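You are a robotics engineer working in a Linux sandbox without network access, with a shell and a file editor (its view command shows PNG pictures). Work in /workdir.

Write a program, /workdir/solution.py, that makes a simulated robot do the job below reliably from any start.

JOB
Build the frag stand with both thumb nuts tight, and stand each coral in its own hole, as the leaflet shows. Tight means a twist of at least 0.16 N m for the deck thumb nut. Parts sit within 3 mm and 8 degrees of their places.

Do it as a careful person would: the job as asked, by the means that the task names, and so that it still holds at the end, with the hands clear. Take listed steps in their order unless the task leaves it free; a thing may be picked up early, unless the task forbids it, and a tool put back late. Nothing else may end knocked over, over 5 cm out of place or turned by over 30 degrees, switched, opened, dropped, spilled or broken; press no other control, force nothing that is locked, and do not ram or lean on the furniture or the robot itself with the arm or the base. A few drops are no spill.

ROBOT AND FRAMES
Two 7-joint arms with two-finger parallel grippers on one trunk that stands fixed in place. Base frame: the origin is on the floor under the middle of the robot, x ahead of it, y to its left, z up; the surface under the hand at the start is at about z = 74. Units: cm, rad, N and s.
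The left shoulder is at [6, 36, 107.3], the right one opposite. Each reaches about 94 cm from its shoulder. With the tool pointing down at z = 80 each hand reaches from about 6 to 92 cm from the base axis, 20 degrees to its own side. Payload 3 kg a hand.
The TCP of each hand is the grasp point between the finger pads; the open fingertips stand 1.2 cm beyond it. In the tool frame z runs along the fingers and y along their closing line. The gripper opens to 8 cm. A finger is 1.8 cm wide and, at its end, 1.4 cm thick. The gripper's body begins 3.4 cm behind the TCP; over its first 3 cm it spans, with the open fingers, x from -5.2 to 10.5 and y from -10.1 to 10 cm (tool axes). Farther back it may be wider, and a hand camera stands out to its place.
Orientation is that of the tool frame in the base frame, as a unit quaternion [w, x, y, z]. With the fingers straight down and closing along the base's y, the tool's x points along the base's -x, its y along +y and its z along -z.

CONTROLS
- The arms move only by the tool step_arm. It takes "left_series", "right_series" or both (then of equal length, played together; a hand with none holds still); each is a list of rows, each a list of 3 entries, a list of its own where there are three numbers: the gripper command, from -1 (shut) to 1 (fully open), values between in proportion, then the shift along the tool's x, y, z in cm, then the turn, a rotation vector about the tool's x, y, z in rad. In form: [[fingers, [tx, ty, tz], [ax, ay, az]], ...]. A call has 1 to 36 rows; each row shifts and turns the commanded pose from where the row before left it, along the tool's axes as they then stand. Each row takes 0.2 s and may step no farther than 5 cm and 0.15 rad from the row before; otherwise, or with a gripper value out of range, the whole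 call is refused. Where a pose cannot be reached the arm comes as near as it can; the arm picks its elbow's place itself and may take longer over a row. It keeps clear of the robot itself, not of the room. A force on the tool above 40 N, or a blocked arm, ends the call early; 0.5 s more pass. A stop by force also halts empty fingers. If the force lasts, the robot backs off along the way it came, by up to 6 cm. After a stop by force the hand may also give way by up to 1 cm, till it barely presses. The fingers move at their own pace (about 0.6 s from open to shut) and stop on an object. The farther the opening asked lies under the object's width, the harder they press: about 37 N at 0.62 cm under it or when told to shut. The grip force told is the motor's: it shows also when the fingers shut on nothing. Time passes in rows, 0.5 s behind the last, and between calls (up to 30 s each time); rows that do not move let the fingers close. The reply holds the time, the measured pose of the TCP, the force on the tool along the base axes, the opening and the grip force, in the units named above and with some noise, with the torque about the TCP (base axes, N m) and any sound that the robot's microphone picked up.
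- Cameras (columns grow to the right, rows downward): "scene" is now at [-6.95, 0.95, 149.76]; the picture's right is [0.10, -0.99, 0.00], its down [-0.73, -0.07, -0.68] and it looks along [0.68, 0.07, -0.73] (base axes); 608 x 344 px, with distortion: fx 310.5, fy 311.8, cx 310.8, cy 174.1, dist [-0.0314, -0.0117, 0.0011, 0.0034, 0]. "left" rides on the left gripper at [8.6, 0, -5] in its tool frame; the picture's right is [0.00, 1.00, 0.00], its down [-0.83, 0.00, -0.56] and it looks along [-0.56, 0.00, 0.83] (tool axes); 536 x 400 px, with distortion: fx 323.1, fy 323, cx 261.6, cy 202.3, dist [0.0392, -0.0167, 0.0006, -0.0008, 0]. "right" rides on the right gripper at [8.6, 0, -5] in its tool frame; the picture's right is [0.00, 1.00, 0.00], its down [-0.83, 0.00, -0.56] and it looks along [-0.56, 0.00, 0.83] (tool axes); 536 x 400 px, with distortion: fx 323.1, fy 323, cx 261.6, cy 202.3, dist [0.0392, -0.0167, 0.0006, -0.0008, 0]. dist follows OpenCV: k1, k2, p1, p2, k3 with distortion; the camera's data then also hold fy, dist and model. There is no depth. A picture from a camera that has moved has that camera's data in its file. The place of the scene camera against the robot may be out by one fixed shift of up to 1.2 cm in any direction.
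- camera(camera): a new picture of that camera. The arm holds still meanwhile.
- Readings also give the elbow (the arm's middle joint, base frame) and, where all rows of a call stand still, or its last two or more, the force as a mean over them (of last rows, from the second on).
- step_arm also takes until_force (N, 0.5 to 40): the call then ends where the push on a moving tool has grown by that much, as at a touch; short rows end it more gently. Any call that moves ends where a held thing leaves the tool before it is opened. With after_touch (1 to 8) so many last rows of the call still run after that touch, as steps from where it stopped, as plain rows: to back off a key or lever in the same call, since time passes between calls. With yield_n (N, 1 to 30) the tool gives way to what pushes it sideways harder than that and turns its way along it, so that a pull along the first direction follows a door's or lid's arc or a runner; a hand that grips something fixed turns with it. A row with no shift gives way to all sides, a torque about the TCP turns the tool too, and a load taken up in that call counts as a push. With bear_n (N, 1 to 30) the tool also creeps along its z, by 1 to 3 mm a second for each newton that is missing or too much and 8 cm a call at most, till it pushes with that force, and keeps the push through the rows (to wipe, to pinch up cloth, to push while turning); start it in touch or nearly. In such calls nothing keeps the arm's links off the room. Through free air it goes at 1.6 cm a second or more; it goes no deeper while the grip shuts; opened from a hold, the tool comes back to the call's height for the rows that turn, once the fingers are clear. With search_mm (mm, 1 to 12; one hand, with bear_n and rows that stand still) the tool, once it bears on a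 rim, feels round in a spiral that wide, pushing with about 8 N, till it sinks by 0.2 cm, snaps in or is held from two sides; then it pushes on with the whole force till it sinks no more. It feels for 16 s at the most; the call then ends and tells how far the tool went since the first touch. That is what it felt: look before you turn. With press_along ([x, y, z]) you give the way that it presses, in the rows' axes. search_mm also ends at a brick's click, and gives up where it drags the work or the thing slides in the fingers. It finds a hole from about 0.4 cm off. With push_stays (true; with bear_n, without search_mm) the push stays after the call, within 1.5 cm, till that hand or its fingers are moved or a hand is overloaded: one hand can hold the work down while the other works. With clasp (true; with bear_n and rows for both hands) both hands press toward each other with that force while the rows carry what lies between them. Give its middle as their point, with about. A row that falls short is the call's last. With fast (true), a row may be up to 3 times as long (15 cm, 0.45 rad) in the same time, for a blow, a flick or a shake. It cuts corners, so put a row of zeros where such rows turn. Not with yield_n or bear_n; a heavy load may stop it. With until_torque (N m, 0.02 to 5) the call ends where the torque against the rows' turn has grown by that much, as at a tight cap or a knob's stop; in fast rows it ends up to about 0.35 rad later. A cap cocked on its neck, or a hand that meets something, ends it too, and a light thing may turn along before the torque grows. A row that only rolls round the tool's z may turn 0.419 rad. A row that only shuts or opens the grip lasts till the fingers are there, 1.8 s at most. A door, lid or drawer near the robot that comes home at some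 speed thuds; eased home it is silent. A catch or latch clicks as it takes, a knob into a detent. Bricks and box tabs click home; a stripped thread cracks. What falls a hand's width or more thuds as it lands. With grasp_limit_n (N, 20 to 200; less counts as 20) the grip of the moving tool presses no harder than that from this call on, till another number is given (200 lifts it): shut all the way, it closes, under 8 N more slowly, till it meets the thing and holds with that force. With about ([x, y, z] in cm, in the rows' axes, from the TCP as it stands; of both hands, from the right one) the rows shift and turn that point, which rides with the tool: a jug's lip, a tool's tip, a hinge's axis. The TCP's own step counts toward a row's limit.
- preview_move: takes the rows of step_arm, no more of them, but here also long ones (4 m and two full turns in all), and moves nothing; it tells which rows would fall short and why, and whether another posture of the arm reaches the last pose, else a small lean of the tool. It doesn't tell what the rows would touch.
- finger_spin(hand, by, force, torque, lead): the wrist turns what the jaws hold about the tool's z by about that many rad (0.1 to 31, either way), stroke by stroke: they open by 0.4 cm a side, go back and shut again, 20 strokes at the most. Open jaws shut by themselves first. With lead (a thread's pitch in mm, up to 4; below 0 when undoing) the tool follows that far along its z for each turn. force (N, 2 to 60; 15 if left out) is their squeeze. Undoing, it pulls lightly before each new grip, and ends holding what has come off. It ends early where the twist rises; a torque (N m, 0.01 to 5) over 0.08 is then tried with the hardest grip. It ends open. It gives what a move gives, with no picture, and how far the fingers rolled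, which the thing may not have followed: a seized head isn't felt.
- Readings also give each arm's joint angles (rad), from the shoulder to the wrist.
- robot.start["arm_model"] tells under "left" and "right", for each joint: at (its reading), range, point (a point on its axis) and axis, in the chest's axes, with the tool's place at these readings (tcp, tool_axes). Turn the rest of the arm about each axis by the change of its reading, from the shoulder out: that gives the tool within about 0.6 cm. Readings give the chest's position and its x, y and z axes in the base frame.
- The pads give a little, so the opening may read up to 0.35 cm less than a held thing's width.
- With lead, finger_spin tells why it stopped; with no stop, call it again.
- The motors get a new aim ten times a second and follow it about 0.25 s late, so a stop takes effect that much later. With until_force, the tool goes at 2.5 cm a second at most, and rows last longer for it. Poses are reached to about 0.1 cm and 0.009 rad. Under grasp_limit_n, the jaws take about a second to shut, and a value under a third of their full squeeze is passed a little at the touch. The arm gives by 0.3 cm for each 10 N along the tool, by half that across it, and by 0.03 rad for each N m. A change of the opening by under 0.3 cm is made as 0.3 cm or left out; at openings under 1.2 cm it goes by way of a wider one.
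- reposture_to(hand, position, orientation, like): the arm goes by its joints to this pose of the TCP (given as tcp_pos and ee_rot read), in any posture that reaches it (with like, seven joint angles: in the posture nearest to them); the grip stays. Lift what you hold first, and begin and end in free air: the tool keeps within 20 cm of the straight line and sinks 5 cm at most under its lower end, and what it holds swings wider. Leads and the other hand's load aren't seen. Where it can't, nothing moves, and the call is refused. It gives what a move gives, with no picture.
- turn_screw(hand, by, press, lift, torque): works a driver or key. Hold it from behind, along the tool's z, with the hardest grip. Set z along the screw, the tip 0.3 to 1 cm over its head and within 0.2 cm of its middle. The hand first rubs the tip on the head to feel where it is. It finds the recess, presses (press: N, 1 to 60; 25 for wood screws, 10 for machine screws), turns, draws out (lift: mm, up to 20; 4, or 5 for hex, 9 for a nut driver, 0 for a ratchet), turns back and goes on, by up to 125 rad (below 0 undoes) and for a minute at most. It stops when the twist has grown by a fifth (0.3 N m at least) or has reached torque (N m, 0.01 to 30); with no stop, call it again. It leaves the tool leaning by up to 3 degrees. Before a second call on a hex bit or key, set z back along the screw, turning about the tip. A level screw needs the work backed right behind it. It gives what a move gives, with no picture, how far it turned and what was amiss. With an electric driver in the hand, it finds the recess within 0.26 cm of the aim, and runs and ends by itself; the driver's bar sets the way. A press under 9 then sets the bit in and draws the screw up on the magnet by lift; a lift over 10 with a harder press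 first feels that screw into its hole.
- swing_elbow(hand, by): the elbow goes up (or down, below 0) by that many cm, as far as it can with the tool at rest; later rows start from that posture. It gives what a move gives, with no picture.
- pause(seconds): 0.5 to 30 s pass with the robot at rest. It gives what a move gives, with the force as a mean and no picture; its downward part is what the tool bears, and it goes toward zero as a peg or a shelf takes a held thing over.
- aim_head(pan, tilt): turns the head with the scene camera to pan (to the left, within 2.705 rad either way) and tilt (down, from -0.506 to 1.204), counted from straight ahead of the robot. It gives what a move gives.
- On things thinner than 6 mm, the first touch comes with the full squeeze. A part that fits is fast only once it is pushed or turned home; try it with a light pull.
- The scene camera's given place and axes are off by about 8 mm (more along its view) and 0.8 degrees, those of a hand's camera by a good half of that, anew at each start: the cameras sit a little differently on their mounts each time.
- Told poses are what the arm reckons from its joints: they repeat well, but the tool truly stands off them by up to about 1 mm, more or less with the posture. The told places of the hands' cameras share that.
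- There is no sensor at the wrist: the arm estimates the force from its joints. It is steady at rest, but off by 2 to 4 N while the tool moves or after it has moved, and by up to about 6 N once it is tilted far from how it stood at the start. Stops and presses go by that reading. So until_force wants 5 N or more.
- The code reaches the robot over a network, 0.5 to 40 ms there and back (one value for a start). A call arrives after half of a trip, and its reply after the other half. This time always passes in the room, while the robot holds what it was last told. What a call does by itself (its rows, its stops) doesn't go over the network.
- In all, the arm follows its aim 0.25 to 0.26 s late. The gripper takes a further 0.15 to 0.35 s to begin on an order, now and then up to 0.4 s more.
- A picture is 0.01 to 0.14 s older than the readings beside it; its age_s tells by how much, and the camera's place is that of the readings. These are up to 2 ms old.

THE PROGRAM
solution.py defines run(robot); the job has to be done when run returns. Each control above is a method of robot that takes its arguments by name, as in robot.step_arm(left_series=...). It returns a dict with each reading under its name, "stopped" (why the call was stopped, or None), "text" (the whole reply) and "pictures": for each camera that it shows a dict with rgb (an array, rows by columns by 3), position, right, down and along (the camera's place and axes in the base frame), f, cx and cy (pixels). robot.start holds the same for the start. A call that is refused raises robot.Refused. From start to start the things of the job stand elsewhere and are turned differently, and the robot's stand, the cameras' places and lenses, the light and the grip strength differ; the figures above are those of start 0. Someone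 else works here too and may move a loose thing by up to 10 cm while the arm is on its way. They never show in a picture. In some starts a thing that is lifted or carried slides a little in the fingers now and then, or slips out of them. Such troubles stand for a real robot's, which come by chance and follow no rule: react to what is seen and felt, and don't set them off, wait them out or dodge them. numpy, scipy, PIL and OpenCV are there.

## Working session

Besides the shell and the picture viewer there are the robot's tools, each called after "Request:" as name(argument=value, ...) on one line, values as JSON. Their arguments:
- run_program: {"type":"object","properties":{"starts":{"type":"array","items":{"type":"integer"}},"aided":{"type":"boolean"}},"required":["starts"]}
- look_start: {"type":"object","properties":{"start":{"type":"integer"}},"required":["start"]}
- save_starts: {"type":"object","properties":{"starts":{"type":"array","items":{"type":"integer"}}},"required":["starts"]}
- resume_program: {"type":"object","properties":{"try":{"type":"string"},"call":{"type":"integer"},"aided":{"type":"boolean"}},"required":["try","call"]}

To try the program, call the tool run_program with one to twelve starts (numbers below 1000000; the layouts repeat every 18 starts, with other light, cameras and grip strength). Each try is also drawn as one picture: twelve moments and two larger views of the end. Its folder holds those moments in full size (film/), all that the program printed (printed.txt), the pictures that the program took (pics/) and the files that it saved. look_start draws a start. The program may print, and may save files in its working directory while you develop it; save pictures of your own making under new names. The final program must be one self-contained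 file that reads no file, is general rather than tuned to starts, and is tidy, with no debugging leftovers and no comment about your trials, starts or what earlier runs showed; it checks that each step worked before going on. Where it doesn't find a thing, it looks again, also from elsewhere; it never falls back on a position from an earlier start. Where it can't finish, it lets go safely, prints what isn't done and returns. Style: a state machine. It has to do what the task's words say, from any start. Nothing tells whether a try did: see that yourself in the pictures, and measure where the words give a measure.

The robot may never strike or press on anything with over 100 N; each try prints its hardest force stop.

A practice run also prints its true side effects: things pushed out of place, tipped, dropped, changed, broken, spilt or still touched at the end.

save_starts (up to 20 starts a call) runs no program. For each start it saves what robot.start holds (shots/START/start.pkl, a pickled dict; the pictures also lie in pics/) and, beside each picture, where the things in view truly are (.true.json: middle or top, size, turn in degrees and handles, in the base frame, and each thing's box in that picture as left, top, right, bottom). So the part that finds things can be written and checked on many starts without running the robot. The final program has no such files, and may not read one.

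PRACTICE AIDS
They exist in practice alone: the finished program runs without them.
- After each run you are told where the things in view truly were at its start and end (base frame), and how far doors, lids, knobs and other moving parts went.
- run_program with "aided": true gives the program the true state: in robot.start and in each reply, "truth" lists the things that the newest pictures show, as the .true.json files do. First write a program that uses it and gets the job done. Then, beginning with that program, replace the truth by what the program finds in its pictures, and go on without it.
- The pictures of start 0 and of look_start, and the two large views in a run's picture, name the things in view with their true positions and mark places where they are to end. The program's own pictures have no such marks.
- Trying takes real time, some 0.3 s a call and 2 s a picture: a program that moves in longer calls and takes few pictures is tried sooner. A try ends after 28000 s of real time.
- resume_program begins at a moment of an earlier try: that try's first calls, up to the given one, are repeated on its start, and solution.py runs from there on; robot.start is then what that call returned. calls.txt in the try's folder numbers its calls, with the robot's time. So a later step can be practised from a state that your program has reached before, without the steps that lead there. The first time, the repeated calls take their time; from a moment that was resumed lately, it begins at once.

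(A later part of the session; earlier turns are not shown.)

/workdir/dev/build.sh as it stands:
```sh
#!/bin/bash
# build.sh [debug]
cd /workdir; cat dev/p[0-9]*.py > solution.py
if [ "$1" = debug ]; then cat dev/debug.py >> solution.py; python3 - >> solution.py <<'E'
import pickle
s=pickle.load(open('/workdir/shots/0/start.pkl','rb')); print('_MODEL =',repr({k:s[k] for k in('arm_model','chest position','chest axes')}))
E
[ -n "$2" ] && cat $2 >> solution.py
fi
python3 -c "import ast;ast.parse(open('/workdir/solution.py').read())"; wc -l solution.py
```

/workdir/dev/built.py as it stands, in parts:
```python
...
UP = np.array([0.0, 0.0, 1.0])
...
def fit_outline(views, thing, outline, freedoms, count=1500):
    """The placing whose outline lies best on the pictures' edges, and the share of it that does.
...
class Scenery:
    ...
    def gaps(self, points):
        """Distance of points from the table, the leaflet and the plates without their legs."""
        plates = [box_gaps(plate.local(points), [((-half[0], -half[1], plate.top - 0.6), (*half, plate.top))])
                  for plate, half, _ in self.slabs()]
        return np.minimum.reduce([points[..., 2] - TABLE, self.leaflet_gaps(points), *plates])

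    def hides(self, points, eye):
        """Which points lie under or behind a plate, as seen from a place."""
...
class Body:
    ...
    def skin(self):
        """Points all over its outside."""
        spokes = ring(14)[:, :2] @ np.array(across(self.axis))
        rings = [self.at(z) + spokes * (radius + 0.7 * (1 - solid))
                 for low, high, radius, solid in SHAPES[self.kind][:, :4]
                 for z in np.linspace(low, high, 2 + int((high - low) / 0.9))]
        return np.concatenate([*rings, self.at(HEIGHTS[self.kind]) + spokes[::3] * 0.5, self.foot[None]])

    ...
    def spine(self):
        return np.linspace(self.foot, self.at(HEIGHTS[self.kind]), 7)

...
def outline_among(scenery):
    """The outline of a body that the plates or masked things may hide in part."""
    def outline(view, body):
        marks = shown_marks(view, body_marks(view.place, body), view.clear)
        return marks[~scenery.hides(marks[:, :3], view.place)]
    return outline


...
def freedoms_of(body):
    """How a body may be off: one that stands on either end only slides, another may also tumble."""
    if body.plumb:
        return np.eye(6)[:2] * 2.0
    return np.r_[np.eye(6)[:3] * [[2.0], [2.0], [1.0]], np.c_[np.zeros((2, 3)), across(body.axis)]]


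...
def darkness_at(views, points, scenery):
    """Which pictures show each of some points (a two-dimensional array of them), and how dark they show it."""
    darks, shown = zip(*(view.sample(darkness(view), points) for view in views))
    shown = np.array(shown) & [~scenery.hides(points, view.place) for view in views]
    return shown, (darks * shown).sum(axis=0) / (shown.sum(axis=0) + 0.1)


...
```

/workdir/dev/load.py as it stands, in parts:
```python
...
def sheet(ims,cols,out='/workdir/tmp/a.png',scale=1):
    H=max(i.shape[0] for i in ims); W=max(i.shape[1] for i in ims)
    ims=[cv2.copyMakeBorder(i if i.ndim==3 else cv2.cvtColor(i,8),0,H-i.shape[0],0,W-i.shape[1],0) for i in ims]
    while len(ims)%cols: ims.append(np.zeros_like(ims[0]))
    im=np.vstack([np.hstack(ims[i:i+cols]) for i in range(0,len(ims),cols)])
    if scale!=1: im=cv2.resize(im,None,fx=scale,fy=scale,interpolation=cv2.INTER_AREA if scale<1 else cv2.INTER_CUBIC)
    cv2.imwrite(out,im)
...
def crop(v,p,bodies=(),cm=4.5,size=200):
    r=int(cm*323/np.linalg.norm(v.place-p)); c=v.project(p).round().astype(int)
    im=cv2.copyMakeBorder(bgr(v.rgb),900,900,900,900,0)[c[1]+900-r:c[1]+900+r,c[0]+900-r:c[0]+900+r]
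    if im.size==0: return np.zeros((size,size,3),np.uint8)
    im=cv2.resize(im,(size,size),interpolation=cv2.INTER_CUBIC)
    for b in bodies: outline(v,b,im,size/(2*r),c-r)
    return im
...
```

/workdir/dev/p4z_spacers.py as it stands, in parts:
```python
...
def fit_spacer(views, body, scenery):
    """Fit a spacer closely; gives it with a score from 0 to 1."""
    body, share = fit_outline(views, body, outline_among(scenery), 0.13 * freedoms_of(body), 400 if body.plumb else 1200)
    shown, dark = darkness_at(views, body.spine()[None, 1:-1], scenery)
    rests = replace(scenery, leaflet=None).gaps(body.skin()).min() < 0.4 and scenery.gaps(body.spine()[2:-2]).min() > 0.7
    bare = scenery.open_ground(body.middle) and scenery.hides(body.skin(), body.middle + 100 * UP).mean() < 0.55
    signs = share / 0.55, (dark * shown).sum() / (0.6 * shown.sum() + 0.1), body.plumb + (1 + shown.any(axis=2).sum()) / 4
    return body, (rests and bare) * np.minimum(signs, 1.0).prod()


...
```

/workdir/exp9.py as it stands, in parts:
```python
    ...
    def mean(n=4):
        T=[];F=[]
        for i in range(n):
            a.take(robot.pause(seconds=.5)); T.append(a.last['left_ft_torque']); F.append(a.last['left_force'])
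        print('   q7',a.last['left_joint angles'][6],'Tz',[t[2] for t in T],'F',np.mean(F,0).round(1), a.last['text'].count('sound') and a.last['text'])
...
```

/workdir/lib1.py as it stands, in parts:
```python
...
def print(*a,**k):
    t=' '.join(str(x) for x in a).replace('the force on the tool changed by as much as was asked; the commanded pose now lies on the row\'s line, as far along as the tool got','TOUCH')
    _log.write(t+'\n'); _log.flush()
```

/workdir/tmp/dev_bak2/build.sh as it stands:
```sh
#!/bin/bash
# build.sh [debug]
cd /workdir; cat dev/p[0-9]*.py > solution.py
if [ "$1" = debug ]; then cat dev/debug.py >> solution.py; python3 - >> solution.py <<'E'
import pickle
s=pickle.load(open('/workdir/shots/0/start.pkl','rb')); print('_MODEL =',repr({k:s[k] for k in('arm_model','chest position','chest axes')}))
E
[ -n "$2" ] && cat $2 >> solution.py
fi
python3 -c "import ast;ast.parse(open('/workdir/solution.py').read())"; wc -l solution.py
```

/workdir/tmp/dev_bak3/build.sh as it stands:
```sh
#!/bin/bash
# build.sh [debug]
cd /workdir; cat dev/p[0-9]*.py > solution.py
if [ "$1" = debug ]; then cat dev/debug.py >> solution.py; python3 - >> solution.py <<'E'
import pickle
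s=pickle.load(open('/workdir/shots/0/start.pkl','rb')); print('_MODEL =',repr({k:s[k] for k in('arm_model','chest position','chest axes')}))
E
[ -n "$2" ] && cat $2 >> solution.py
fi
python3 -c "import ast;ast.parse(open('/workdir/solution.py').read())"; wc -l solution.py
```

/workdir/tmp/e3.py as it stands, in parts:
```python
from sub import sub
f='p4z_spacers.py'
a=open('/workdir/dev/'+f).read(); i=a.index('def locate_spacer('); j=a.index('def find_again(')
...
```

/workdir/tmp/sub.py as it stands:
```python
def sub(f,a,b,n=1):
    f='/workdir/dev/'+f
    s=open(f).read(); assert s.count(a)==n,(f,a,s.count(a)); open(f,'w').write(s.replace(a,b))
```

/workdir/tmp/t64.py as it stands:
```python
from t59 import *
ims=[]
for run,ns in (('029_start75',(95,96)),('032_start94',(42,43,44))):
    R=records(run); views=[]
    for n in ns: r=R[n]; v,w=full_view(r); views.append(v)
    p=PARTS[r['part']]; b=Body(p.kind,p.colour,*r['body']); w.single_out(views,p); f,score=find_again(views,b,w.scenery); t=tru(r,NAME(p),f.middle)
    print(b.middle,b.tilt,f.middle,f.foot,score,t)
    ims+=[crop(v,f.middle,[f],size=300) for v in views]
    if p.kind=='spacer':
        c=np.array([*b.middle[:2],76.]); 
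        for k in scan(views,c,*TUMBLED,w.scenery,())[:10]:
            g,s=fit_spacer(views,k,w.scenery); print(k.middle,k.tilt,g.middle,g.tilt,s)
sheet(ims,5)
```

View /workdir/tmp/a.png

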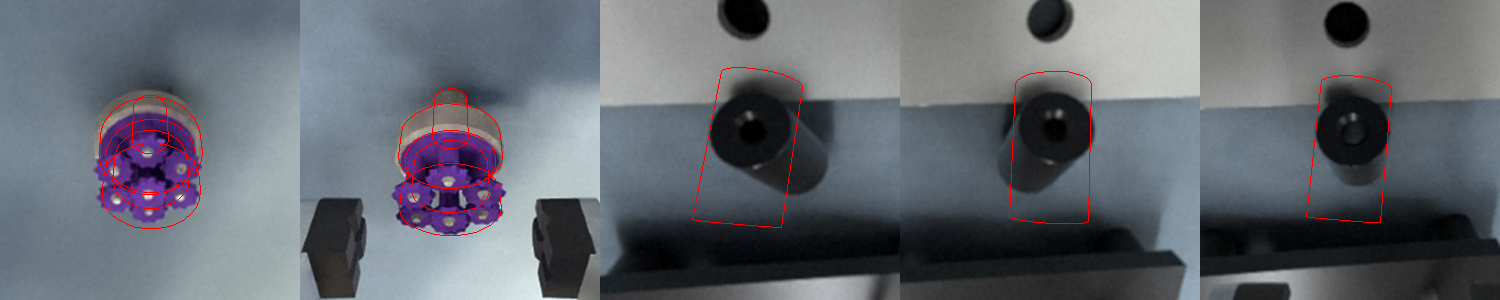

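```bash
cd /workdir/tmp && cat >> t64.py <<'E'
sc=w.scenery
g,share=fit_outline(views,b,outline_among(sc),.13*freedoms_of(b),1200)
shown,dark=darkness_at(views,g.spine()[None,1:-1],sc)
print(g.middle,g.axis,share,sc.gaps(g.skin()).min(),sc.gaps(g.spine()),dark,shown.sum(),sc.hides(g.skin(),g.middle+100*UP).mean(),sc.deck,sc.rest)
sheet([crop(v,g.middle,[g],size=300) for v in views],3)
E
python3 t64.py | tail -1
```

```text
[68.11 16.61 76.08] [ 0.13 -0.66 -0.74] 0.485694818118701 -0.14400563828387192 [1.17 0.71 0.67 1.09 1.54 1.09 0.59] [[0.97 0.97 0.97 0.97 0.97]] 15 0.03333333333333333 Plate(x=np.float64(51.122888967076754), y=np.float64(-5.428311842252203), yaw=np.float64(-1.5304851887579858), top=76.6) Plate(x=np.float64(51.146768565702295), y=np.float64(-5.457047903936594), yaw=np.float64(-1.530214646832738), top=75.8)
```

```bash
cd /workdir/tmp && python3 - <<'E'
from sub import sub
sub('p4z_spacers.py','[2:-2]).min() > 0.7','[2:-2]).min() > 0.5')
E
cd .. && dev/build.sh debug; df -h /workdir | tail -1; du -sh runs
```

```text
2524 solution.py
/dev/vda        252G  3.6G   78G   5% /
2.1G	runs
```

Request:
run_program(starts=[109,110,112,113,114,115,116,117,118,119,124,122], aided=true)

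```text
start 109: the program ran to its end; ended at 806 s after 600 calls; force stops 0; side effects: none; picture: runs/033_start109/film.png
truly, at the start (base frame, cm): frag stand base middle [55.3, -9.8, 78.3], turned -74.0 degrees; upper deck middle [41.1, -12.1, 76.2], turned -80.0 degrees; deck spacer middle [70.9, 3.3, 76.0], turned 119.0 degrees; deck spacer middle [48.1, -38.3, 76.0], turned -4.0 degrees; purple branch coral middle [44.1, -45.9, 77.3], turned -97.0 degrees; green branch coral middle [71.8, -33.6, 77.3], turned -129.0 degrees; pink branch coral middle [41.6, 13.0, 77.3], turned -8.0 degrees; blue branch coral middle [51.3, -46.0, 77.3], turned 84.0 degrees; yellow branch coral middle [42.2, -36.4, 77.3], turned -83.0 degrees; red dome coral middle [39.0, 7.4, 76.2], turned 31.0 degrees; green polyp coral middle [69.8, -23.1, 76.1], turned 97.0 degrees; teal dome coral middle [39.5, 24.4, 76.2], turned 23.0 degrees; orange polyp coral middle [68.7, 10.3, 76.1], turned 81.0 degrees; yellow dome coral middle [57.0, -45.2, 76.2], turned 72.0 degrees; purple polyp coral middle [50.8, 34.2, 76.1], turned 163.0 degrees; deck thumb nut middle [62.4, 9.7, 74.8], turned 1.0 degrees
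truly, at the end (base frame, cm): frag stand base middle [55.3, -9.8, 78.3], turned -74.0 degrees; upper deck middle [58.6, -9.0, 81.4], turned -75.0 degrees; deck spacer middle [55.0, 4.1, 79.0], turned 128.0 degrees; deck spacer middle [62.1, -21.9, 79.0], turned 15.0 degrees; purple branch coral middle [56.0, 0.0, 83.5], turned -86.0 degrees; green branch coral middle [57.3, -4.4, 83.5], turned -179.0 degrees; pink branch coral middle [58.6, -8.9, 83.5], turned -18.0 degrees; blue branch coral middle [59.8, -13.3, 83.5], turned 54.0 degrees; yellow branch coral middle [61.0, -17.8, 83.5], turned -73.0 degrees; red dome coral middle [48.5, 0.8, 77.6], turned 31.0 degrees; green polyp coral middle [49.7, -3.8, 77.5], turned -47.0 degrees; teal dome coral middle [51.1, -8.6, 77.6], turned 103.0 degrees; orange polyp coral middle [52.3, -13.2, 77.5], turned 51.0 degrees; yellow dome coral middle [53.6, -17.8, 77.6], turned 132.0 degrees; purple polyp coral middle [54.9, -22.4, 77.5], turned -177.0 degrees; deck thumb nut middle [54.9, 4.1, 82.6], turned 28.0 degrees
approach: the black spacer is not where it was
The stand is built and every coral stands in its hole.

start 110: the program ran to its end; ended at 868 s after 660 calls; force stops 0; side effects: none; picture: runs/033_start110/film.png
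truly, at the start (base frame, cm): frag stand base middle [69.0, -5.6, 78.3], turned -96.0 degrees; upper deck middle [53.9, -5.9, 76.2], turned -97.0 degrees; deck spacer middle [60.3, -1.8, 76.0], turned -13.0 degrees; deck spacer middle [57.7, -23.2, 76.0], turned -38.0 degrees; purple branch coral middle [80.6, -7.6, 77.3], turned 36.0 degrees; green branch coral middle [81.9, -37.4, 77.3], turned 36.0 degrees; pink branch coral middle [83.3, -0.1, 77.3], turned -109.0 degrees; blue branch coral middle [51.5, -47.4, 77.3], turned 46.0 degrees; yellow branch coral middle [65.4, -26.4, 77.3], turned -80.0 degrees; red dome coral middle [57.9, 16.6, 76.2], turned 157.0 degrees; green polyp coral middle [46.1, -33.3, 76.1], turned 10.0 degrees; teal dome coral middle [83.9, 13.1, 76.2], turned -117.0 degrees; orange polyp coral middle [65.9, 32.1, 76.1], turned 90.0 degrees; yellow dome coral middle [78.3, -23.5, 76.2], turned -87.0 degrees; purple polyp coral middle [48.7, -1.5, 76.1], turned 89.0 degrees; deck thumb nut middle [59.7, 27.1, 74.8], turned 136.0 degrees
truly, at the end (base frame, cm): frag stand base middle [69.2, -5.8, 78.3], turned -97.0 degrees; upper deck middle [72.5, -6.2, 81.4], turned -98.0 degrees; deck spacer middle [74.3, 7.1, 79.0], turned -15.0 degrees; deck spacer middle [70.8, -19.6, 79.0], turned -36.0 degrees; purple branch coral middle [73.7, 2.9, 83.5], turned 46.0 degrees; green branch coral middle [73.1, -1.7, 83.5], turned 96.0 degrees; pink branch coral middle [72.5, -6.3, 83.5], turned -129.0 degrees; blue branch coral middle [71.9, -10.8, 83.5], turned 115.0 degrees; yellow branch coral middle [71.3, -15.5, 83.5], turned -70.0 degrees; red dome coral middle [67.1, 6.7, 77.6], turned 157.0 degrees; green polyp coral middle [66.4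, 1.8, 77.5], turned 30.0 degrees; teal dome coral middle [65.8, -2.9, 77.6], turned -97.0 degrees; orange polyp coral middle [65.2, -7.6, 77.5], turned 49.0 degrees; yellow dome coral middle [64.6, -12.5, 77.6], turned -167.0 degrees; purple polyp coral middle [63.9, -17.3, 77.5], turned 109.0 degrees; deck thumb nut middle [74.3, 7.2, 82.6], turned 79.0 degrees
The stand is built and every coral stands in its hole.

start 112: the program ran to its end; ended at 1208 s after 1022 calls; force stops 0; side effects: none; picture: runs/033_start112/film.png
truly, at the start (base frame, cm): frag stand base middle [68.7, -2.8, 78.3], turned -86.0 degrees; upper deck middle [51.1, -5.4, 76.2], turned -88.0 degrees; deck spacer middle [48.3, 33.3, 76.0], turned -106.0 degrees; deck spacer middle [56.8, -33.4, 76.0], turned 77.0 degrees; purple branch coral middle [57.2, -38.2, 77.3], turned 76.0 degrees; green branch coral middle [86.0, -39.3, 77.3], turned 135.0 degrees; pink branch coral middle [54.8, 27.2, 77.3], turned -95.0 degrees; blue branch coral middle [74.4, -21.0, 77.3], turned -63.0 degrees; yellow branch coral middle [80.7, -10.6, 77.3], turned 41.0 degrees; red dome coral middle [79.8, 26.3, 76.2], turned -135.0 degrees; green polyp coral middle [86.8, -26.5, 76.1], turned 120.0 degrees; teal dome coral middle [75.7, 34.0, 76.2], turned -47.0 degrees; orange polyp coral middle [57.6, 12.1, 76.1], turned 51.0 degrees; yellow dome coral middle [55.2, -24.4, 76.2], turned 75.0 degrees; purple polyp coral middle [81.4, 12.2, 76.1], turned 141.0 degrees; deck thumb nut middle [62.4, 38.9, 74.8], turned -60.0 degrees
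truly, at the end (base frame, cm): frag stand base middle [68.5, -2.7, 78.3], turned -87.0 degrees; upper deck middle [71.8, -2.6, 81.4], turned -87.0 degrees; deck spacer middle [71.0, 10.9, 79.0], turned -128.0 degrees; deck spacer middle [72.4, -15.9, 79.0], turned 72.0 degrees; purple branch coral middle [71.2, 6.5, 83.5], turned 147.0 degrees; green branch coral middle [71.4, 2.0, 83.5], turned -175.0 degrees; pink branch coral middle [71.7, -2.5, 83.5], turned -155.0 degrees; blue branch coral middle [72.1, -7.3, 83.5], turned -43.0 degrees; yellow branch coral middle [72.3, -11.8, 83.5], turned -29.0 degrees; red dome coral middle [83.6, 19.5, 75.5], turned 74.0 degrees; green polyp coral middle [86.8, -26.5, 76.1], turned 120.0 degrees; teal dome coral middle [75.7, 34.0, 76.2], turned -47.0 degrees; orange polyp coral middle [57.6, 12.1, 76.1], turned 51.0 degrees; yellow dome coral middle [55.2, -24.4, 76.2], turned 75.0 degrees; purple polyp coral middle [61.2, 26.2, 76.9], turned 150.0 degrees; deck thumb nut middle [71.0, 11.0, 82.6], turned -105.0 degrees
lift: the right hand did not come up freely: stopped in row 5 (right hand): the held thing left the tool; the commanded pose is now the measured one
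line_up: a plate is not where it was
line_up: a plate is not where it was
line_up: a plate is not where it was
line_up: a plate is not where it was
line_up: a plate is not where it was
line_up: a plate is not where it was
line_up: a plate is not where it was
line_up: a plate is not where it was
line_up: a plate is not where it was
line_up: a plate is not where it was
line_up: a plate is not where it was
line_up: a plate is not where it was
line_up: a plate is not where it was
line_up: a plate is not where it was
line_up: a plate is not where it was
line_up: a plate is not where it was
approach: the red dome coral is not where it was
choose: the red dome coral cannot be found or got at
Not done: red dome coral, green polyp coral, teal dome coral, orange polyp coral, yellow dome coral, purple polyp coral.

start 113: the program ran to its end; ended at 830 s after 609 calls; force stops 0; side effects: none; picture: runs/033_start113/film.png
truly, at the start (base frame, cm): frag stand base middle [53.6, 3.0, 78.3], turned -88.0 degrees; upper deck middle [41.1, -5.1, 76.2], turned -86.0 degrees; deck spacer middle [43.2, 28.6, 76.0], turned 126.0 degrees; deck spacer middle [69.0, -3.8, 76.0], turned -179.0 degrees; purple branch coral middle [59.2, -36.2, 77.3], turned 127.0 degrees; green branch coral middle [69.0, -23.7, 77.3], turned 101.0 degrees; pink branch coral middle [68.2, 37.3, 77.3], turned -150.0 degrees; blue branch coral middle [66.1, -16.4, 77.3], turned 131.0 degrees; yellow branch coral middle [42.1, -29.7, 77.3], turned -133.0 degrees; red dome coral middle [65.8, 1.5, 76.2], turned 175.0 degrees; green polyp coral middle [71.1, -40.4, 76.1], turned -15.0 degrees; teal dome coral middle [70.0, 10.5, 76.2], turned -55.0 degrees; orange polyp coral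 middle [40.6, 23.0, 76.1], turned 99.0 degrees; yellow dome coral middle [71.5, -10.9, 76.2], turned -173.0 degrees; purple polyp coral middle [45.4, 38.3, 76.1], turned -80.0 degrees; deck thumb nut middle [74.3, 29.2, 74.8], turned -58.0 degrees
truly, at the end (base frame, cm): frag stand base middle [53.4, 2.8, 78.3], turned -88.0 degrees; upper deck middle [56.8, 2.8, 81.4], turned -88.0 degrees; deck spacer middle [56.2, 16.4, 79.0], turned 115.0 degrees; deck spacer middle [57.2, -10.6, 79.0], turned 170.0 degrees; purple branch coral middle [56.5, 11.9, 83.5], turned 177.0 degrees; green branch coral middle [56.6, 7.3, 83.5], turned -159.0 degrees; pink branch coral middle [56.9, 2.9, 83.5], turned 170.0 degrees; blue branch coral middle [56.8, -1.9, 83.5], turned -169.0 degrees; yellow branch coral middle [57.0, -6.5, 83.5], turned -104.0 degrees; red dome coral middle [49.3, 14.6, 77.6], turned -15.0 degrees; green polyp coral middle [49.5, 9.9, 77.5], turned 54.0 degrees; teal dome coral middle [49.6, 5.1, 77.6], turned -6.0 degrees; orange polyp coral middle [49.8, 0.3, 77.5], turned 77.0 degrees; yellow dome coral middle [49.9, -4.6, 77.6], turned -173.0 degrees; purple polyp coral middle [50.1, -9.4, 77.5], turned -20.0 degrees; deck thumb nut middle [56.3, 16.4, 82.6], turned -100.0 degrees
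The stand is built and every coral stands in its hole.

start 114: the program ran to its end; ended at 896 s after 600 calls; force stops 0; side effects: none; picture: runs/033_start114/film.png
truly, at the start (base frame, cm): frag stand base middle [67.4, -4.1, 78.3], turned -94.0 degrees; upper deck middle [50.4, 2.0, 76.2], turned -90.0 degrees; deck spacer middle [58.1, 3.6, 76.0], turned 56.0 degrees; deck spacer middle [58.2, -42.5, 76.0], turned 75.0 degrees; purple branch coral middle [53.3, -32.4, 77.3], turned 91.0 degrees; green branch coral middle [79.0, -12.2, 77.3], turned -127.0 degrees; pink branch coral middle [81.0, 8.7, 77.3], turned -107.0 degrees; blue branch coral middle [53.4, -22.7, 77.3], turned 99.0 degrees; yellow branch coral middle [65.0, -22.2, 77.3], turned 89.0 degrees; red dome coral middle [80.4, 17.4, 76.2], turned -115.0 degrees; green polyp coral middle [78.4, -22.3, 76.1], turned -75.0 degrees; teal dome coral middle [84.2, 23.1, 76.2], turned -83.0 degrees; orange polyp coral middle [63.7, 34.6, 76.1], turned -125.0 degrees; yellow dome coral middle [80.1, -32.4, 76.2], turned 125.0 degrees; purple polyp coral middle [73.4, 13.9, 76.1], turned -81.0 degrees; deck thumb nut middle [54.3, 30.4, 74.8], turned -118.0 degrees
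truly, at the end (base frame, cm): frag stand base middle [67.1, -4.2, 78.3], turned -94.0 degrees; upper deck middle [70.5, -4.5, 81.4], turned -94.0 degrees; deck spacer middle [71.3, 9.0, 79.0], turned 45.0 degrees; deck spacer middle [69.4, -18.0, 79.0], turned 108.0 degrees; purple branch coral middle [71.1, 4.6, 83.5], turned 171.0 degrees; green branch coral middle [70.7, 0.1, 83.5], turned 164.0 degrees; pink branch coral middle [70.5, -4.5, 83.5], turned -87.0 degrees; blue branch coral middle [70.1, -9.1, 83.5], turned 138.0 degrees; yellow branch coral middle [69.8, -13.6, 83.5], turned 108.0 degrees; red dome coral middle [64.2, 8.1, 77.6], turned -135.0 degrees; green polyp coral middle [63.9, 3.2, 77.5], turned -85.0 degrees; teal dome coral middle [63.6, -1.5, 77.6], turned -41.0 degrees; orange polyp coral middle [63.2, -6.4, 77.5], turned -166.0 degrees; yellow dome coral middle [62.9, -11.2, 77.6], turned 145.0 degrees; purple polyp coral middle [62.6, -16.0, 77.5], turned 59.0 degrees; deck thumb nut middle [71.4, 9.0, 82.6], turned -163.0 degrees
line_up: a plate is not where it was
The stand is built and every coral stands in its hole.

start 115: the program ran to its end; ended at 981 s after 729 calls; force stops 0; side effects: none; picture: runs/033_start115/film.png
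truly, at the start (base frame, cm): frag stand base middle [66.4, -15.5, 78.3], turned -94.0 degrees; upper deck middle [50.6, -18.8, 76.2], turned -96.0 degrees; deck spacer middle [47.2, 15.6, 76.0], turned -48.0 degrees; deck spacer middle [58.4, -59.0, 76.0], turned -5.0 degrees; purple branch coral middle [49.5, -41.3, 77.3], turned 81.0 degrees; green branch coral middle [50.3, -55.4, 77.3], turned 50.0 degrees; pink branch coral middle [53.7, 2.0, 77.3], turned 112.0 degrees; blue branch coral middle [74.6, -31.0, 77.3], turned 79.0 degrees; yellow branch coral middle [54.3, -49.2, 77.3], turned -7.0 degrees; red dome coral middle [65.3, 3.3, 76.2], turned 2.0 degrees; green polyp coral middle [67.9, -51.6, 76.1], turned 74.0 degrees; teal dome coral middle [54.2, 14.2, 76.2], turned -130.0 degrees; orange polyp coral middle [51.5, 23.9, 76.1], turned -72.0 degrees; yellow dome coral middle [76.5, -47.5, 76.2], turned -54.0 degrees; purple polyp coral middle [81.6, -2.5, 76.1], turned 67.0 degrees; deck thumb nut middle [65.9, 25.0, 74.8], turned -37.0 degrees
truly, at the end (base frame, cm): frag stand base middle [66.2, -15.5, 78.3], turned -95.0 degrees; upper deck middle [69.5, -15.9, 81.4], turned -95.0 degrees; deck spacer middle [70.7, -2.4, 79.0], turned -59.0 degrees; deck spacer middle [68.2, -29.2, 79.0], turned 22.0 degrees; purple branch coral middle [70.2, -6.8, 83.5], turned 141.0 degrees; green branch coral middle [69.9, -11.3, 83.5], turned 119.0 degrees; pink branch coral middle [69.5, -16.0, 83.5], turned 92.0 degrees; blue branch coral middle [69.0, -20.5, 83.5], turned 59.0 degrees; yellow branch coral middle [68.7, -25.0, 83.5], turned 4.0 degrees; red dome coral middle [63.6, -3.2, 77.6], turned 72.0 degrees; green polyp coral middle [63.2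, -8.0, 77.5], turned 114.0 degrees; teal dome coral middle [62.7, -12.8, 77.6], turned -80.0 degrees; orange polyp coral middle [62.4, -17.6, 77.5], turned -101.0 degrees; yellow dome coral middle [61.8, -22.3, 77.6], turned -23.0 degrees; purple polyp coral middle [61.5, -27.2, 77.5], turned 57.0 degrees; deck thumb nut middle [70.7, -2.4, 82.6], turned -91.0 degrees
line_up: a plate is not where it was
line_up: a plate is not where it was
line_up: a plate is not where it was
line_up: a plate is not where it was
line_up: a plate is not where it was
The stand is built and every coral stands in its hole.

start 116: the program ran to its end; ended at 1135 s after 872 calls; force stops 0; side effects: none; picture: runs/033_start116/film.png
truly, at the start (base frame, cm): frag stand base middle [66.1, -1.8, 78.3], turned -89.0 degrees; upper deck middle [54.3, -5.1, 76.2], turned -86.0 degrees; deck spacer middle [46.7, 15.8, 76.0], turned -143.0 degrees; deck spacer middle [55.8, -41.9, 76.0], turned -100.0 degrees; purple branch coral middle [46.3, -22.0, 77.3], turned 120.0 degrees; green branch coral middle [53.1, -31.0, 77.3], turned 167.0 degrees; pink branch coral middle [53.3, 29.5, 77.3], turned 47.0 degrees; blue branch coral middle [77.5, -14.5, 77.3], turned -173.0 degrees; yellow branch coral middle [52.3, -25.1, 77.3], turned 56.0 degrees; red dome coral middle [67.2, 15.0, 75.5], turned -132.0 degrees; green polyp coral middle [64.0, -38.9, 76.1], turned -39.0 degrees; teal dome coral middle [76.5, 33.6, 76.2], turned 31.0 degrees; orange polyp coral middle [76.4, -0.4, 76.1], turned 93.0 degrees; yellow dome coral middle [46.9, -15.7, 76.2], turned -1.0 degrees; purple polyp coral middle [68.5, 40.0, 76.1], turned -64.0 degrees; deck thumb nut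 middle [47.5, 33.7, 74.8], turned 116.0 degrees
truly, at the end (base frame, cm): frag stand base middle [66.0, -1.9, 78.3], turned -89.0 degrees; upper deck middle [69.3, -1.7, 81.4], turned -89.0 degrees; deck spacer middle [69.5, -15.3, 79.0], turned -70.0 degrees; purple branch coral middle [69.2, 7.5, 83.5], turned 144.0 degrees; green branch coral middle [69.2, 2.9, 83.5], turned -173.0 degrees; pink branch coral middle [69.2, -1.7, 83.5], turned 17.0 degrees; blue branch coral middle [69.3, -6.3, 83.5], turned 171.0 degrees; yellow branch coral middle [69.5, -11.0, 83.5], turned 56.0 degrees; red dome coral middle [62.1, 10.1, 77.6], turned -155.0 degrees; green polyp coral middle [62.2, 5.3, 77.5], turned -10.0 degrees; teal dome coral middle [62.2, 0.6, 77.6], turned 51.0 degrees; orange polyp coral middle [62.3, -4.3, 77.5], turned 61.0 degrees; yellow dome coral middle [62.3, -9.2, 77.6], turned 28.0 degrees; purple polyp coral middle [62.4, -14.0, 77.5], turned -44.0 degrees; deck thumb nut middle [69.2, 11.7, 82.6], turned 81.0 degrees; deck thumb nut middle [69.5, -15.3, 82.6], turned -9.0 degrees
lift: the left arm did not get there: stopped in row 1 (left hand): the held thing left the tool; the commanded pose is now the measured one
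lift: the right hand did not come up freely: stopped in row 5 (right hand): the held thing left the tool; the commanded pose is now the measured one
lift: the left hand did not come up freely: stopped in row 5 (left hand): the held thing left the tool; the commanded pose is now the measured one
The stand is built and every coral stands in its hole.

start 117: the program ran to its end; ended at 918 s after 677 calls; force stops 0; side effects: none; picture: runs/033_start117/film.png
truly, at the start (base frame, cm): frag stand base middle [61.5, 11.7, 78.3], turned -85.0 degrees; upper deck middle [49.6, 10.6, 76.2], turned -84.0 degrees; deck spacer middle [78.4, 6.2, 76.0], turned -155.0 degrees; deck spacer middle [44.5, 7.2, 76.0], turned -5.0 degrees; purple branch coral middle [47.3, -19.1, 77.3], turned 20.0 degrees; green branch coral middle [73.1, 7.6, 77.3], turned -69.0 degrees; pink branch coral middle [76.3, 27.5, 77.3], turned 46.0 degrees; blue branch coral middle [74.6, -4.5, 77.3], turned -15.0 degrees; yellow branch coral middle [70.6, -25.0, 77.3], turned 72.0 degrees; red dome coral middle [48.7, 38.7, 76.2], turned -105.0 degrees; green polyp coral middle [54.5, -14.4, 76.1], turned -121.0 degrees; teal dome coral middle [79.6, 16.3, 76.2], turned 77.0 degrees; orange polyp coral middle [49.3, 47.0, 76.1], turned 25.0 degrees; yellow dome coral middle [92.0, -15.3, 76.2], turned -57.0 degrees; purple polyp coral middle [57.4, 52.5, 76.1], turned 83.0 degrees; deck thumb nut middle [42.4, 29.2, 74.8], turned 110.0 degrees
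truly, at the end (base frame, cm): frag stand base middle [61.2, 11.5, 78.3], turned -85.0 degrees; upper deck middle [64.5, 11.8, 81.4], turned -85.0 degrees; deck spacer middle [63.4, 25.3, 79.0], turned 24.0 degrees; purple branch coral middle [63.7, 21.0, 83.5], turned 60.0 degrees; green branch coral middle [64.0, 16.4, 83.5], turned -149.0 degrees; pink branch coral middle [64.4, 11.9, 83.5], turned 16.0 degrees; blue branch coral middle [64.9, 7.3, 83.5], turned -24.0 degrees; yellow branch coral middle [65.1, 2.7, 83.5], turned 122.0 degrees; red dome coral middle [56.6, 23.2, 77.6], turned -115.0 degrees; green polyp coral middle [56.9, 18.4, 77.5], turned 151.0 degrees; teal dome coral middle [57.4, 13.6, 77.6], turned 67.0 degrees; orange polyp coral middle [57.7, 8.9, 77.5], turned -25.0 degrees; yellow dome coral middle [58.1, 4.0, 77.6], turned -67.0 degrees; purple polyp coral middle [58.5, -0.8, 77.5], turned 133.0 degrees; deck thumb nut middle [63.4, 25.3, 82.6], turned 113.0 degrees; deck thumb nut middle [65.6, -1.6, 82.6], turned -75.0 degrees
approach: the green polyp coral is not where it was
The stand is built and every coral stands in its hole.

start 118: the program ran to its end; ended at 1044 s after 741 calls; force stops 0; side effects: none; picture: runs/033_start118/film.png
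truly, at the start (base frame, cm): frag stand base middle [56.4, -3.0, 78.3], turned -93.0 degrees; upper deck middle [44.2, -3.8, 76.2], turned -92.0 degrees; deck spacer middle [37.4, 1.5, 76.0], turned 159.0 degrees; deck spacer middle [69.9, -17.9, 76.0], turned -138.0 degrees; purple branch coral middle [67.9, -39.5, 77.3], turned -91.0 degrees; green branch coral middle [66.7, -0.2, 77.3], turned -53.0 degrees; pink branch coral middle [74.4, 0.4, 77.3], turned -156.0 degrees; blue branch coral middle [62.7, -21.3, 77.3], turned -2.0 degrees; yellow branch coral middle [47.6, -40.4, 77.3], turned 57.0 degrees; red dome coral middle [65.9, 34.9, 76.2], turned 113.0 degrees; green polyp coral middle [69.9, -12.0, 76.1], turned 35.0 degrees; teal dome coral middle [44.8, 17.4, 76.2], turned -170.0 degrees; orange polyp coral middle [47.1, 34.5, 76.1], turned -141.0 degrees; yellow dome coral middle [40.5, -30.0, 76.2], turned -30.0 degrees; purple polyp coral middle [59.8, 13.9, 75.5], turned 28.0 degrees; deck thumb nut middle [44.4, 24.3, 74.8], turned 5.0 degrees
truly, at the end (base frame, cm): frag stand base middle [56.3, -3.1, 78.3], turned -93.0 degrees; upper deck middle [59.6, -3.2, 81.4], turned -93.0 degrees; deck spacer middle [60.2, 10.3, 79.0], turned 139.0 degrees; deck spacer middle [58.9, -16.7, 79.0], turned -139.0 degrees; purple branch coral middle [60.0, 5.9, 83.5], turned -51.0 degrees; green branch coral middle [59.8, 1.4, 83.5], turned -123.0 degrees; pink branch coral middle [59.6, -3.3, 83.5], turned -46.0 degrees; blue branch coral middle [59.5, -7.7, 83.5], turned 28.0 degrees; yellow branch coral middle [59.1, -12.5, 83.5], turned -163.0 degrees; red dome coral middle [53.1, 9.1, 77.6], turned 124.0 degrees; green polyp coral middle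 [52.8, 4.2, 77.5], turned -116.0 degrees; teal dome coral middle [52.7, -0.5, 77.6], turned -102.0 degrees; orange polyp coral middle [52.5, -5.3, 77.5], turned 179.0 degrees; yellow dome coral middle [52.2, -10.2, 77.6], turned -41.0 degrees; purple polyp coral middle [52.0, -14.9, 77.5], turned 132.0 degrees; deck thumb nut middle [60.2, 10.3, 82.6], turned -11.0 degrees
lift: the right hand did not come up freely: stopped in row 5 (right hand): the held thing left the tool; the commanded pose is now the measured one
The stand is built and every coral stands in its hole.

start 119: the program ran to its end; ended at 917 s after 685 calls; force stops 0; side effects: none; picture: runs/033_start119/film.png
truly, at the start (base frame, cm): frag stand base middle [56.8, -11.8, 78.3], turned -94.0 degrees; upper deck middle [42.7, -18.5, 76.2], turned -91.0 degrees; deck spacer middle [43.9, 14.6, 76.0], turned -41.0 degrees; deck spacer middle [64.5, -53.2, 76.0], turned -178.0 degrees; purple branch coral middle [40.8, -37.4, 77.3], turned -100.0 degrees; green branch coral middle [74.8, -19.3, 77.3], turned 78.0 degrees; pink branch coral middle [74.9, -9.8, 77.3], turned 6.0 degrees; blue branch coral middle [73.5, -40.3, 77.3], turned -85.0 degrees; yellow branch coral middle [44.7, -50.0, 77.3], turned -83.0 degrees; red dome coral middle [73.3, 6.0, 76.2], turned 121.0 degrees; green polyp coral middle [67.2, -25.5, 76.1], turned 75.0 degrees; teal dome coral middle [69.9, -14.5, 76.2], turned -87.0 degrees; orange polyp coral middle [47.4, 25.6, 76.1], turned -149.0 degrees; yellow dome coral middle [71.9, -53.7, 76.2], turned 21.0 degrees; purple polyp coral middle [46.9, 3.1, 76.1], turned -94.0 degrees; deck thumb nut middle [76.4, 23.3, 74.8], turned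 161.0 degrees
truly, at the end (base frame, cm): frag stand base middle [56.6, -11.8, 78.3], turned -94.0 degrees; upper deck middle [59.9, -12.2, 81.4], turned -95.0 degrees; deck spacer middle [61.0, 1.3, 79.0], turned -51.0 degrees; deck spacer middle [58.8, -25.6, 79.0], turned -149.0 degrees; purple branch coral middle [60.7, -2.9, 83.5], turned -70.0 degrees; green branch coral middle [60.2, -7.7, 83.5], turned -163.0 degrees; pink branch coral middle [59.8, -12.3, 83.5], turned 35.0 degrees; blue branch coral middle [59.6, -16.8, 83.5], turned -54.0 degrees; yellow branch coral middle [59.1, -21.4, 83.5], turned -33.0 degrees; red dome coral middle [53.8, 0.5, 77.6], turned 131.0 degrees; green polyp coral middle [53.4, -4.3, 77.5], turned -61.0 degrees; teal dome coral middle [53.0, -9.1, 77.6], turned 152.0 degrees; orange polyp coral middle [52.7, -14.0, 77.5], turned -120.0 degrees; yellow dome coral middle [52.3, -18.8, 77.6], turned 45.0 degrees; purple polyp coral middle [52.0, -23.6, 77.5], turned -83.0 degrees; deck thumb nut middle [61.0, 1.4, 82.6], turned 122.0 degrees
approach: the blue nut is not where it was
The stand is built and every coral stands in its hole.

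start 124: the program ran to its end; ended at 809 s after 569 calls; force stops 0; side effects: none; picture: runs/033_start124/film.png
truly, at the start (base frame, cm): frag stand base middle [52.9, 3.1, 78.3], turned -88.0 degrees; upper deck middle [37.9, 6.2, 76.2], turned -83.0 degrees; deck spacer middle [38.8, 38.7, 76.0], turned -18.0 degrees; deck spacer middle [45.9, -21.6, 76.0], turned 66.0 degrees; purple branch coral middle [74.2, -25.2, 77.3], turned 151.0 degrees; green branch coral middle [38.4, -13.0, 77.3], turned -82.0 degrees; pink branch coral middle [67.9, 12.2, 77.3], turned -81.0 degrees; blue branch coral middle [47.1, -31.7, 77.3], turned -105.0 degrees; yellow branch coral middle [66.9, -6.9, 77.3], turned 126.0 degrees; red dome coral middle [65.1, 33.8, 76.2], turned 21.0 degrees; green polyp coral middle [67.4, -15.0, 76.1], turned 176.0 degrees; teal dome coral middle [65.2, 24.1, 76.2], turned -66.0 degrees; orange polyp coral middle [41.1, 28.7, 76.1], turned -58.0 degrees; yellow dome coral middle [66.6, 6.4, 76.2], turned 180.0 degrees; purple polyp coral middle [69.6, 44.1, 76.1], turned 163.0 degrees; deck thumb nut middle [51.6, 41.8, 74.8], turned 25.0 degrees
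truly, at the end (base frame, cm): frag stand base middle [52.5, 2.8, 78.3], turned -87.0 degrees; upper deck middle [55.7, 2.9, 81.4], turned -87.0 degrees; deck spacer middle [55.0, 16.4, 79.0], turned -38.0 degrees; purple branch coral middle [55.1, 12.0, 83.5], turned -172.0 degrees; green branch coral middle [55.4, 7.4, 83.5], turned 48.0 degrees; pink branch coral middle [55.6, 2.8, 83.5], turned -41.0 degrees; blue branch coral middle [55.9, -1.8, 83.5], turned -65.0 degrees; yellow branch coral middle [56.2, -6.2, 83.5], turned 77.0 degrees; red dome coral middle [48.0, 14.6, 77.6], turned 11.0 degrees; green polyp coral middle [48.3, 9.8, 77.5], turned 93.0 degrees; teal dome coral middle [48.5, 4.9, 77.6], turned -46.0 degrees; orange polyp coral middle [48.8, 0.3, 77.5], turned -42.0 degrees; yellow dome coral middle [49.3, -4.6, 77.6], turned 61.0 degrees; purple polyp coral middle [49.4, -9.5, 77.5], turned -149.0 degrees; deck thumb nut middle [55.0, 16.5, 82.6], turned 6.0 degrees; deck thumb nut middle [56.5, -10.5, 82.6], turned -176.0 degrees
The stand is built and every coral stands in its hole.

start 122: the program ran to its end; ended at 1025 s after 767 calls; force stops 0; side effects: none; picture: runs/033_start122/film.png
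truly, at the start (base frame, cm): frag stand base middle [63.0, -0.7, 78.3], turned -86.0 degrees; upper deck middle [50.8, -0.1, 76.2], turned -92.0 degrees; deck spacer middle [62.4, 36.3, 76.0], turned -80.0 degrees; deck spacer middle [62.0, -39.3, 76.0], turned 37.0 degrees; purple branch coral middle [76.1, -36.4, 77.3], turned -134.0 degrees; green branch coral middle [76.8, -24.9, 77.3], turned -90.0 degrees; pink branch coral middle [76.0, 13.3, 75.2], turned 168.0 degrees; blue branch coral middle [50.9, -25.1, 77.3], turned -42.0 degrees; yellow branch coral middle [78.3, -7.8, 77.3], turned -45.0 degrees; red dome coral middle [72.1, 41.5, 76.2], turned -7.0 degrees; green polyp coral middle [59.0, -34.4, 76.1], turned 20.0 degrees; teal dome coral middle [53.2, 36.6, 76.2], turned -21.0 degrees; orange polyp coral middle [47.4, 25.7, 76.1], turned 91.0 degrees; yellow dome coral middle [83.2, -26.9, 76.2], turned -145.0 degrees; purple polyp coral middle [77.5, -2.1, 76.1], turned -64.0 degrees; deck thumb nut middle [79.3, 4.0, 74.8], turned 174.0 degrees
truly, at the end (base frame, cm): frag stand base middle [62.4, -1.2, 78.3], turned -88.0 degrees; upper deck middle [65.7, -1.2, 81.4], turned -89.0 degrees; deck spacer middle [65.4, 12.3, 79.0], turned -102.0 degrees; deck spacer middle [66.1, -14.6, 79.0], turned 61.0 degrees; purple branch coral middle [65.4, 8.0, 83.5], turned -106.0 degrees; green branch coral middle [65.6, 3.3, 83.5], turned -32.0 degrees; pink branch coral middle [65.7, -1.2, 83.5], turned -74.0 degrees; blue branch coral middle [66.0, -5.8, 83.5], turned -24.0 degrees; yellow branch coral middle [65.9, -10.4, 83.5], turned -66.0 degrees; red dome coral middle [58.3, 10.7, 77.6], turned -28.0 degrees; green polyp coral middle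 [58.4, 6.0, 77.5], turned 77.0 degrees; teal dome coral middle [58.6, 1.0, 77.6], turned 9.0 degrees; orange polyp coral middle [58.7, -3.7, 77.5], turned 59.0 degrees; yellow dome coral middle [58.8, -8.6, 77.6], turned -125.0 degrees; purple polyp coral middle [59.0, -13.3, 77.5], turned -174.0 degrees; deck thumb nut middle [65.3, 12.4, 82.6], turned 171.0 degrees
run_down: the right hand does not hold the blue nut as it should
The stand is built and every coral stands in its hole.
```

```bash
cd /workdir; for s in 112 114 115; do echo == $s; grep -B4 "TROUBLE" runs/033_start$s/log.txt | grep -v "step " | cut -c1-170 | head -28; done; cat tmp/show.py; grep -h "follow" runs/033*/log.txt | sed 's/.*share \([0-9.]*\).*/\1/' | sort -n | awk '{a[NR]=$1} END{print NR, a[1],a[int(NR*.01)],a[int(NR*.05)],a[int(NR*.2)],a[int(NR*.5)]}'
```

```text
== 112
 149.1 c109 == lift black spacer
 150.6 c110 !! TROUBLE lift the right hand did not come up freely: stopped in row 5 (right hand): the held thing left the tool; the commanded pose is now the measured one
--
 242.5 c180    put cost 0.0 open 5.9
 242.5 c180 == line_up white deck
 242.5 c181    pic 56 right
 242.5 c181    load share 0.7 moved [-0.   -0.08 -0.14] [-0. -0.] toolerr [ 0.1  -0.04 -0.01] tilt 0/0
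 242.5 c181 !! TROUBLE line_up a plate is not where it was score 1.0 share 0.0 hshare 0.7
--
 267.6 c207    put cost 0.0 open 5.9
 267.6 c207 == line_up white deck
 267.6 c208    pic 61 right
 267.6 c208    load share 0.7 moved [ 0.07 -0.08 -0.04] [-0. -0.] toolerr [ 0.14 -0.    0.05] tilt 0/0
 267.6 c208 !! TROUBLE line_up a plate is not where it was score 1.0 share 0.0 hshare 0.7
--
 294.0 c236    put cost 0.0 open 5.9
 294.0 c236 == line_up white deck
 294.0 c237    pic 66 right
 294.0 c237    load share 0.7 moved [ 0.08 -0.07 -0.01] [-0. -0.] toolerr [ 0.14 -0.03 -0.01] tilt 0/1
 294.0 c237 !! TROUBLE line_up a plate is not where it was score 1.0 share 0.0 hshare 0.7
--
 318.5 c263    put cost 0.0 open 5.9
 318.5 c263 == line_up white deck
 318.5 c264    pic 71 right
 318.5 c264    load share 0.7 moved [ 0.07 -0.04 -0.01] [ 0. -0.] toolerr [ 0.09 -0.05 -0.03] tilt 0/0
 318.5 c264 !! TROUBLE line_up a plate is not where it was score 1.0 share 0.0 hshare 0.7
--
 342.5 c290    put cost 0.0 open 5.9
== 114
 137.9 c101    put cost 0.0 open 5.9
 137.9 c101 == line_up white deck
 137.9 c102    pic 32 right
 137.9 c102    load share 0.65 moved [ 0.05 -0.   -0.06] [-0.  0.] toolerr [-0.01  0.02 -0.02] tilt 0/0
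 137.9 c102 !! TROUBLE line_up a plate is not where it was score 1.0 share 0.0 hshare 0.65
== 115
 145.4 c107    put cost 0.0 open 5.9
 145.4 c107 == line_up white deck
 145.4 c108    pic 32 right
 145.4 c108    load share 0.67 moved [ 0.06 -0.06 -0.02] [-0.  0.] toolerr [-0.01 -0.05 -0.01] tilt 0/1
 145.4 c108 !! TROUBLE line_up a plate is not where it was score 1.0 share 0.0 hshare 0.67
--
 171.9 c135    put cost 0.0 open 5.9
 171.9 c135 == line_up white deck
 171.9 c136    pic 37 right
 171.9 c136    load share 0.68 moved [ 0.05 -0.08 -0.08] [-0.  0.] toolerr [ 0.03 -0.08 -0.09] tilt 0/0
 171.9 c136 !! TROUBLE line_up a plate is not where it was score 1.0 share 0.0 hshare 0.68
--
 198.0 c162    put cost 0.0 open 5.9
 198.0 c162 == line_up white deck
 198.0 c163    pic 42 right
 198.0 c163    load share 0.68 moved [ 0.06 -0.05 -0.04] [-0.  0.] toolerr [ 0.03 -0.03 -0.02] tilt 0/0
 198.0 c163 !! TROUBLE line_up a plate is not where it was score 1.0 share 0.0 hshare 0.68
--
 226.2 c191    put cost 0.0 open 5.9
 226.2 c191 == line_up white deck
 226.2 c192    pic 47 right
 226.2 c192    load share 0.68 moved [ 0.03 -0.08 -0.08] [-0.  0.] toolerr [ 0.01 -0.09 -0.11] tilt 0/0
 226.2 c192 !! TROUBLE line_up a plate is not where it was score 1.0 share 0.0 hshare 0.68
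--
 255.0 c221    put cost 0.0 open 5.9
 255.0 c221 == line_up white deck
 255.0 c222    pic 52 right
 255.0 c222    load share 0.69 moved [ 0.02 -0.03 -0.04] [-0. -0.] toolerr [ 0.03 -0.07  0.  ] tilt 0/0
# show.py run pics...   (picture numbers of the log); draws the errand's body
import sys; sys.path.insert(0,'/workdir/dev')
from load import *
R=records(sys.argv[1]); ims=[]
for n in sys.argv[2:]:
    m=n.endswith('m'); r=R[int(n.rstrip('m'))]; v=view_of(r); im=bgr(v.rgb)
    if r['part'] is not None and r['part']!=2:
        p=PARTS[r['part']]; b=Body(p.kind,p.colour,*r['body'])
        if m: im=bgr(colour_maps(v,p.colour)[...,:3])
        if r['held']: b=Body(p.kind,p.colour,r['grip'][0]@r['arms'][HANDS.index(r['arm'])][1].T+r['arms'][HANDS.index(r['arm'])][0],r['arms'][HANDS.index(r['arm'])][1]@r['grip'][1])
        if r['state']!='let_go': outline(v,b,im)
    cv2.putText(im,f"{n} {r['state']} {r['hand']}",(5,15),0,.5,(0,0,255)); ims.append(im)
sheet(ims,min(len(ims),3))
647 0.39 0.42 0.49 0.55 0.67
```

```bash
cd /workdir && python3 tmp/show.py 033_start112 56; grep -n "TROUBLE" runs/033_start112/log.txt | tail -2 | cut -c1-200; grep -A400 "TROUBLE approach" runs/033_start112/log.txt | grep -v "step \| pic " | cut -c1-900 | head -12;  grep -B14 "TROUBLE approach" runs/033_start112/log.txt | cut -c1-200
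```

```text
953: 624.2 c598 !! TROUBLE line_up a plate is not where it was score 1.0 share 0.0 hshare 0.69
1430:1091.6 c935 !! TROUBLE approach the red dome coral is not where it was score 0.0 share 0.7 hshare 0.6
1091.6 c935 !! TROUBLE approach the red dome coral is not where it was score 0.0 share 0.7 hshare 0.6
1091.6 c935 == recover red dome coral
1093.2 c936    . paus {'seconds': 1.0}  
1096.3 c937 == survey 
1100.8 c940    . repo l n0 p[38.04, 50.0, 107.98] f[-0.3, 0.7, 1.0] tz-0.08 w4.43 q7 -0.417 q3 0.0 {'position': [38.0075, 50.01, 107.985], 'orientation': [-0.00024999982812521043, 0.00024999982812512716, 0.999999937500084, -1.3234890628027995e-23], 'like': [-0.4127014108857677, -0.6, 0.0, 2.7, 0.0, 1.0, (-0.4132014105628512)]}  
1119.6 c964    world Scenery(base=Plate(x=(68.48365517556486), y=(-2.7529376576099933), yaw=(-1.5211320041197638), top=77.0), deck=Plate(x=(71.77958621286245), y=(-2.58911275907969), yaw=(-1.5211320041197638), top=81.8), racks=[Plate(x=(67.43250592950649), y=(23.648559945661667), yaw=0.06785804086862428, top=76.4), Plate(x=(70.99841506228556), y=(-29.283457893780565), yaw=0.06901042737380102, top=76.4)], leaflet=Plate(x=(88.39999999999978), y=(6.000000000001137), yaw=(-1.53588974175501), top=101.0), rest=Plate(x=(51.16212905740873), y=(-5.525547264116421), yaw=(-1.5333108655003347), top=75.8)) done 10 mounts [array([ 0.25,  0.1 , -0.39,  0.7 ,  1.26,  1.35]), array([-0.23, -0.28,  0.38, -0.51,  0.84, -0.77])] 
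 [('red dome cor', array([84.42, 17.79, 76.6 ]), 2.0), ('orange polyp', array([57.67, 12.13, 74.  ]), 0.0), ('yellow dome ', array([ 55.17, -24.51,  74.  ]), 0.0), ('green polyp ', array([ 86.82, -26.51,  74.  ]), 0.0), ('teal dome co', array([75.86, 34.  , 74.  ]), 0.0), ('purple polyp', array([81.52, 12.23, 74.  ]), 0.0)]
1119.6 c964    cpu 9
1119.6 c964 == choose 
1119.6 c964    plan purple polyp coral left lean 0 cost 0.0 open 4.45 at [81.52 12.23 74.  ] tilt 0 ('RACK', array([61.44, 26.25, 74.8 ]))
1119.6 c964    cpu 8
1119.6 c964 == approach purple polyp coral
1083.3 c927    follow [ 68.47  -2.8  -86.89] share 0.7 (array([-0.03, -0.1 ]), -87.0)
1083.3 c927    placed score 0.91 err [-0.04 -0.01  0.  ] tilt 0/0 yaw -29.0
1083.3 c927 == choose yellow branch coral
1083.3 c927    plan red dome coral left lean 0 cost 0.4 open 4.45 at [80.01 26.33 74.  ] tilt 0 home
1083.3 c927 == approach red dome coral
1087.3 c929    . step r n14 p[37.73, -49.94, 107.76] f[1.5, 1.8, -0.8] tz0.08 w3.78 q7 -0.363 q3 -0.1   
1090.3 c931    . step l n12 p[79.97, 26.27, 83.92] f[0.6, -0.6, -0.2] tz-0.2 w4.43 q7 0.056 q3 0.6   
1090.3 c932    pic 174 left
1090.3 c932    sight SHIFTED score 0.8 err [-0.72  3.83 -0.5 ] tilt 0/38 yaw -140.0
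1090.3 c932 == choose red dome coral
1090.3 c932    plan red dome coral left lean 0 cost 0.1 open 4.45 at [80.18 25.53 74.  ] tilt 0 home
1090.3 c932 == approach red dome coral
1091.6 c934    . step l n3 p[80.15, 25.49, 83.85] f[1.2, -0.7, -0.2] tz-0.09 w4.43 q7 0.389 q3 0.5   
1091.6 c935    pic 175 left
1091.6 c935 !! TROUBLE approach the red dome coral is not where it was score 0.0 share 0.7 hshare 0.6
```

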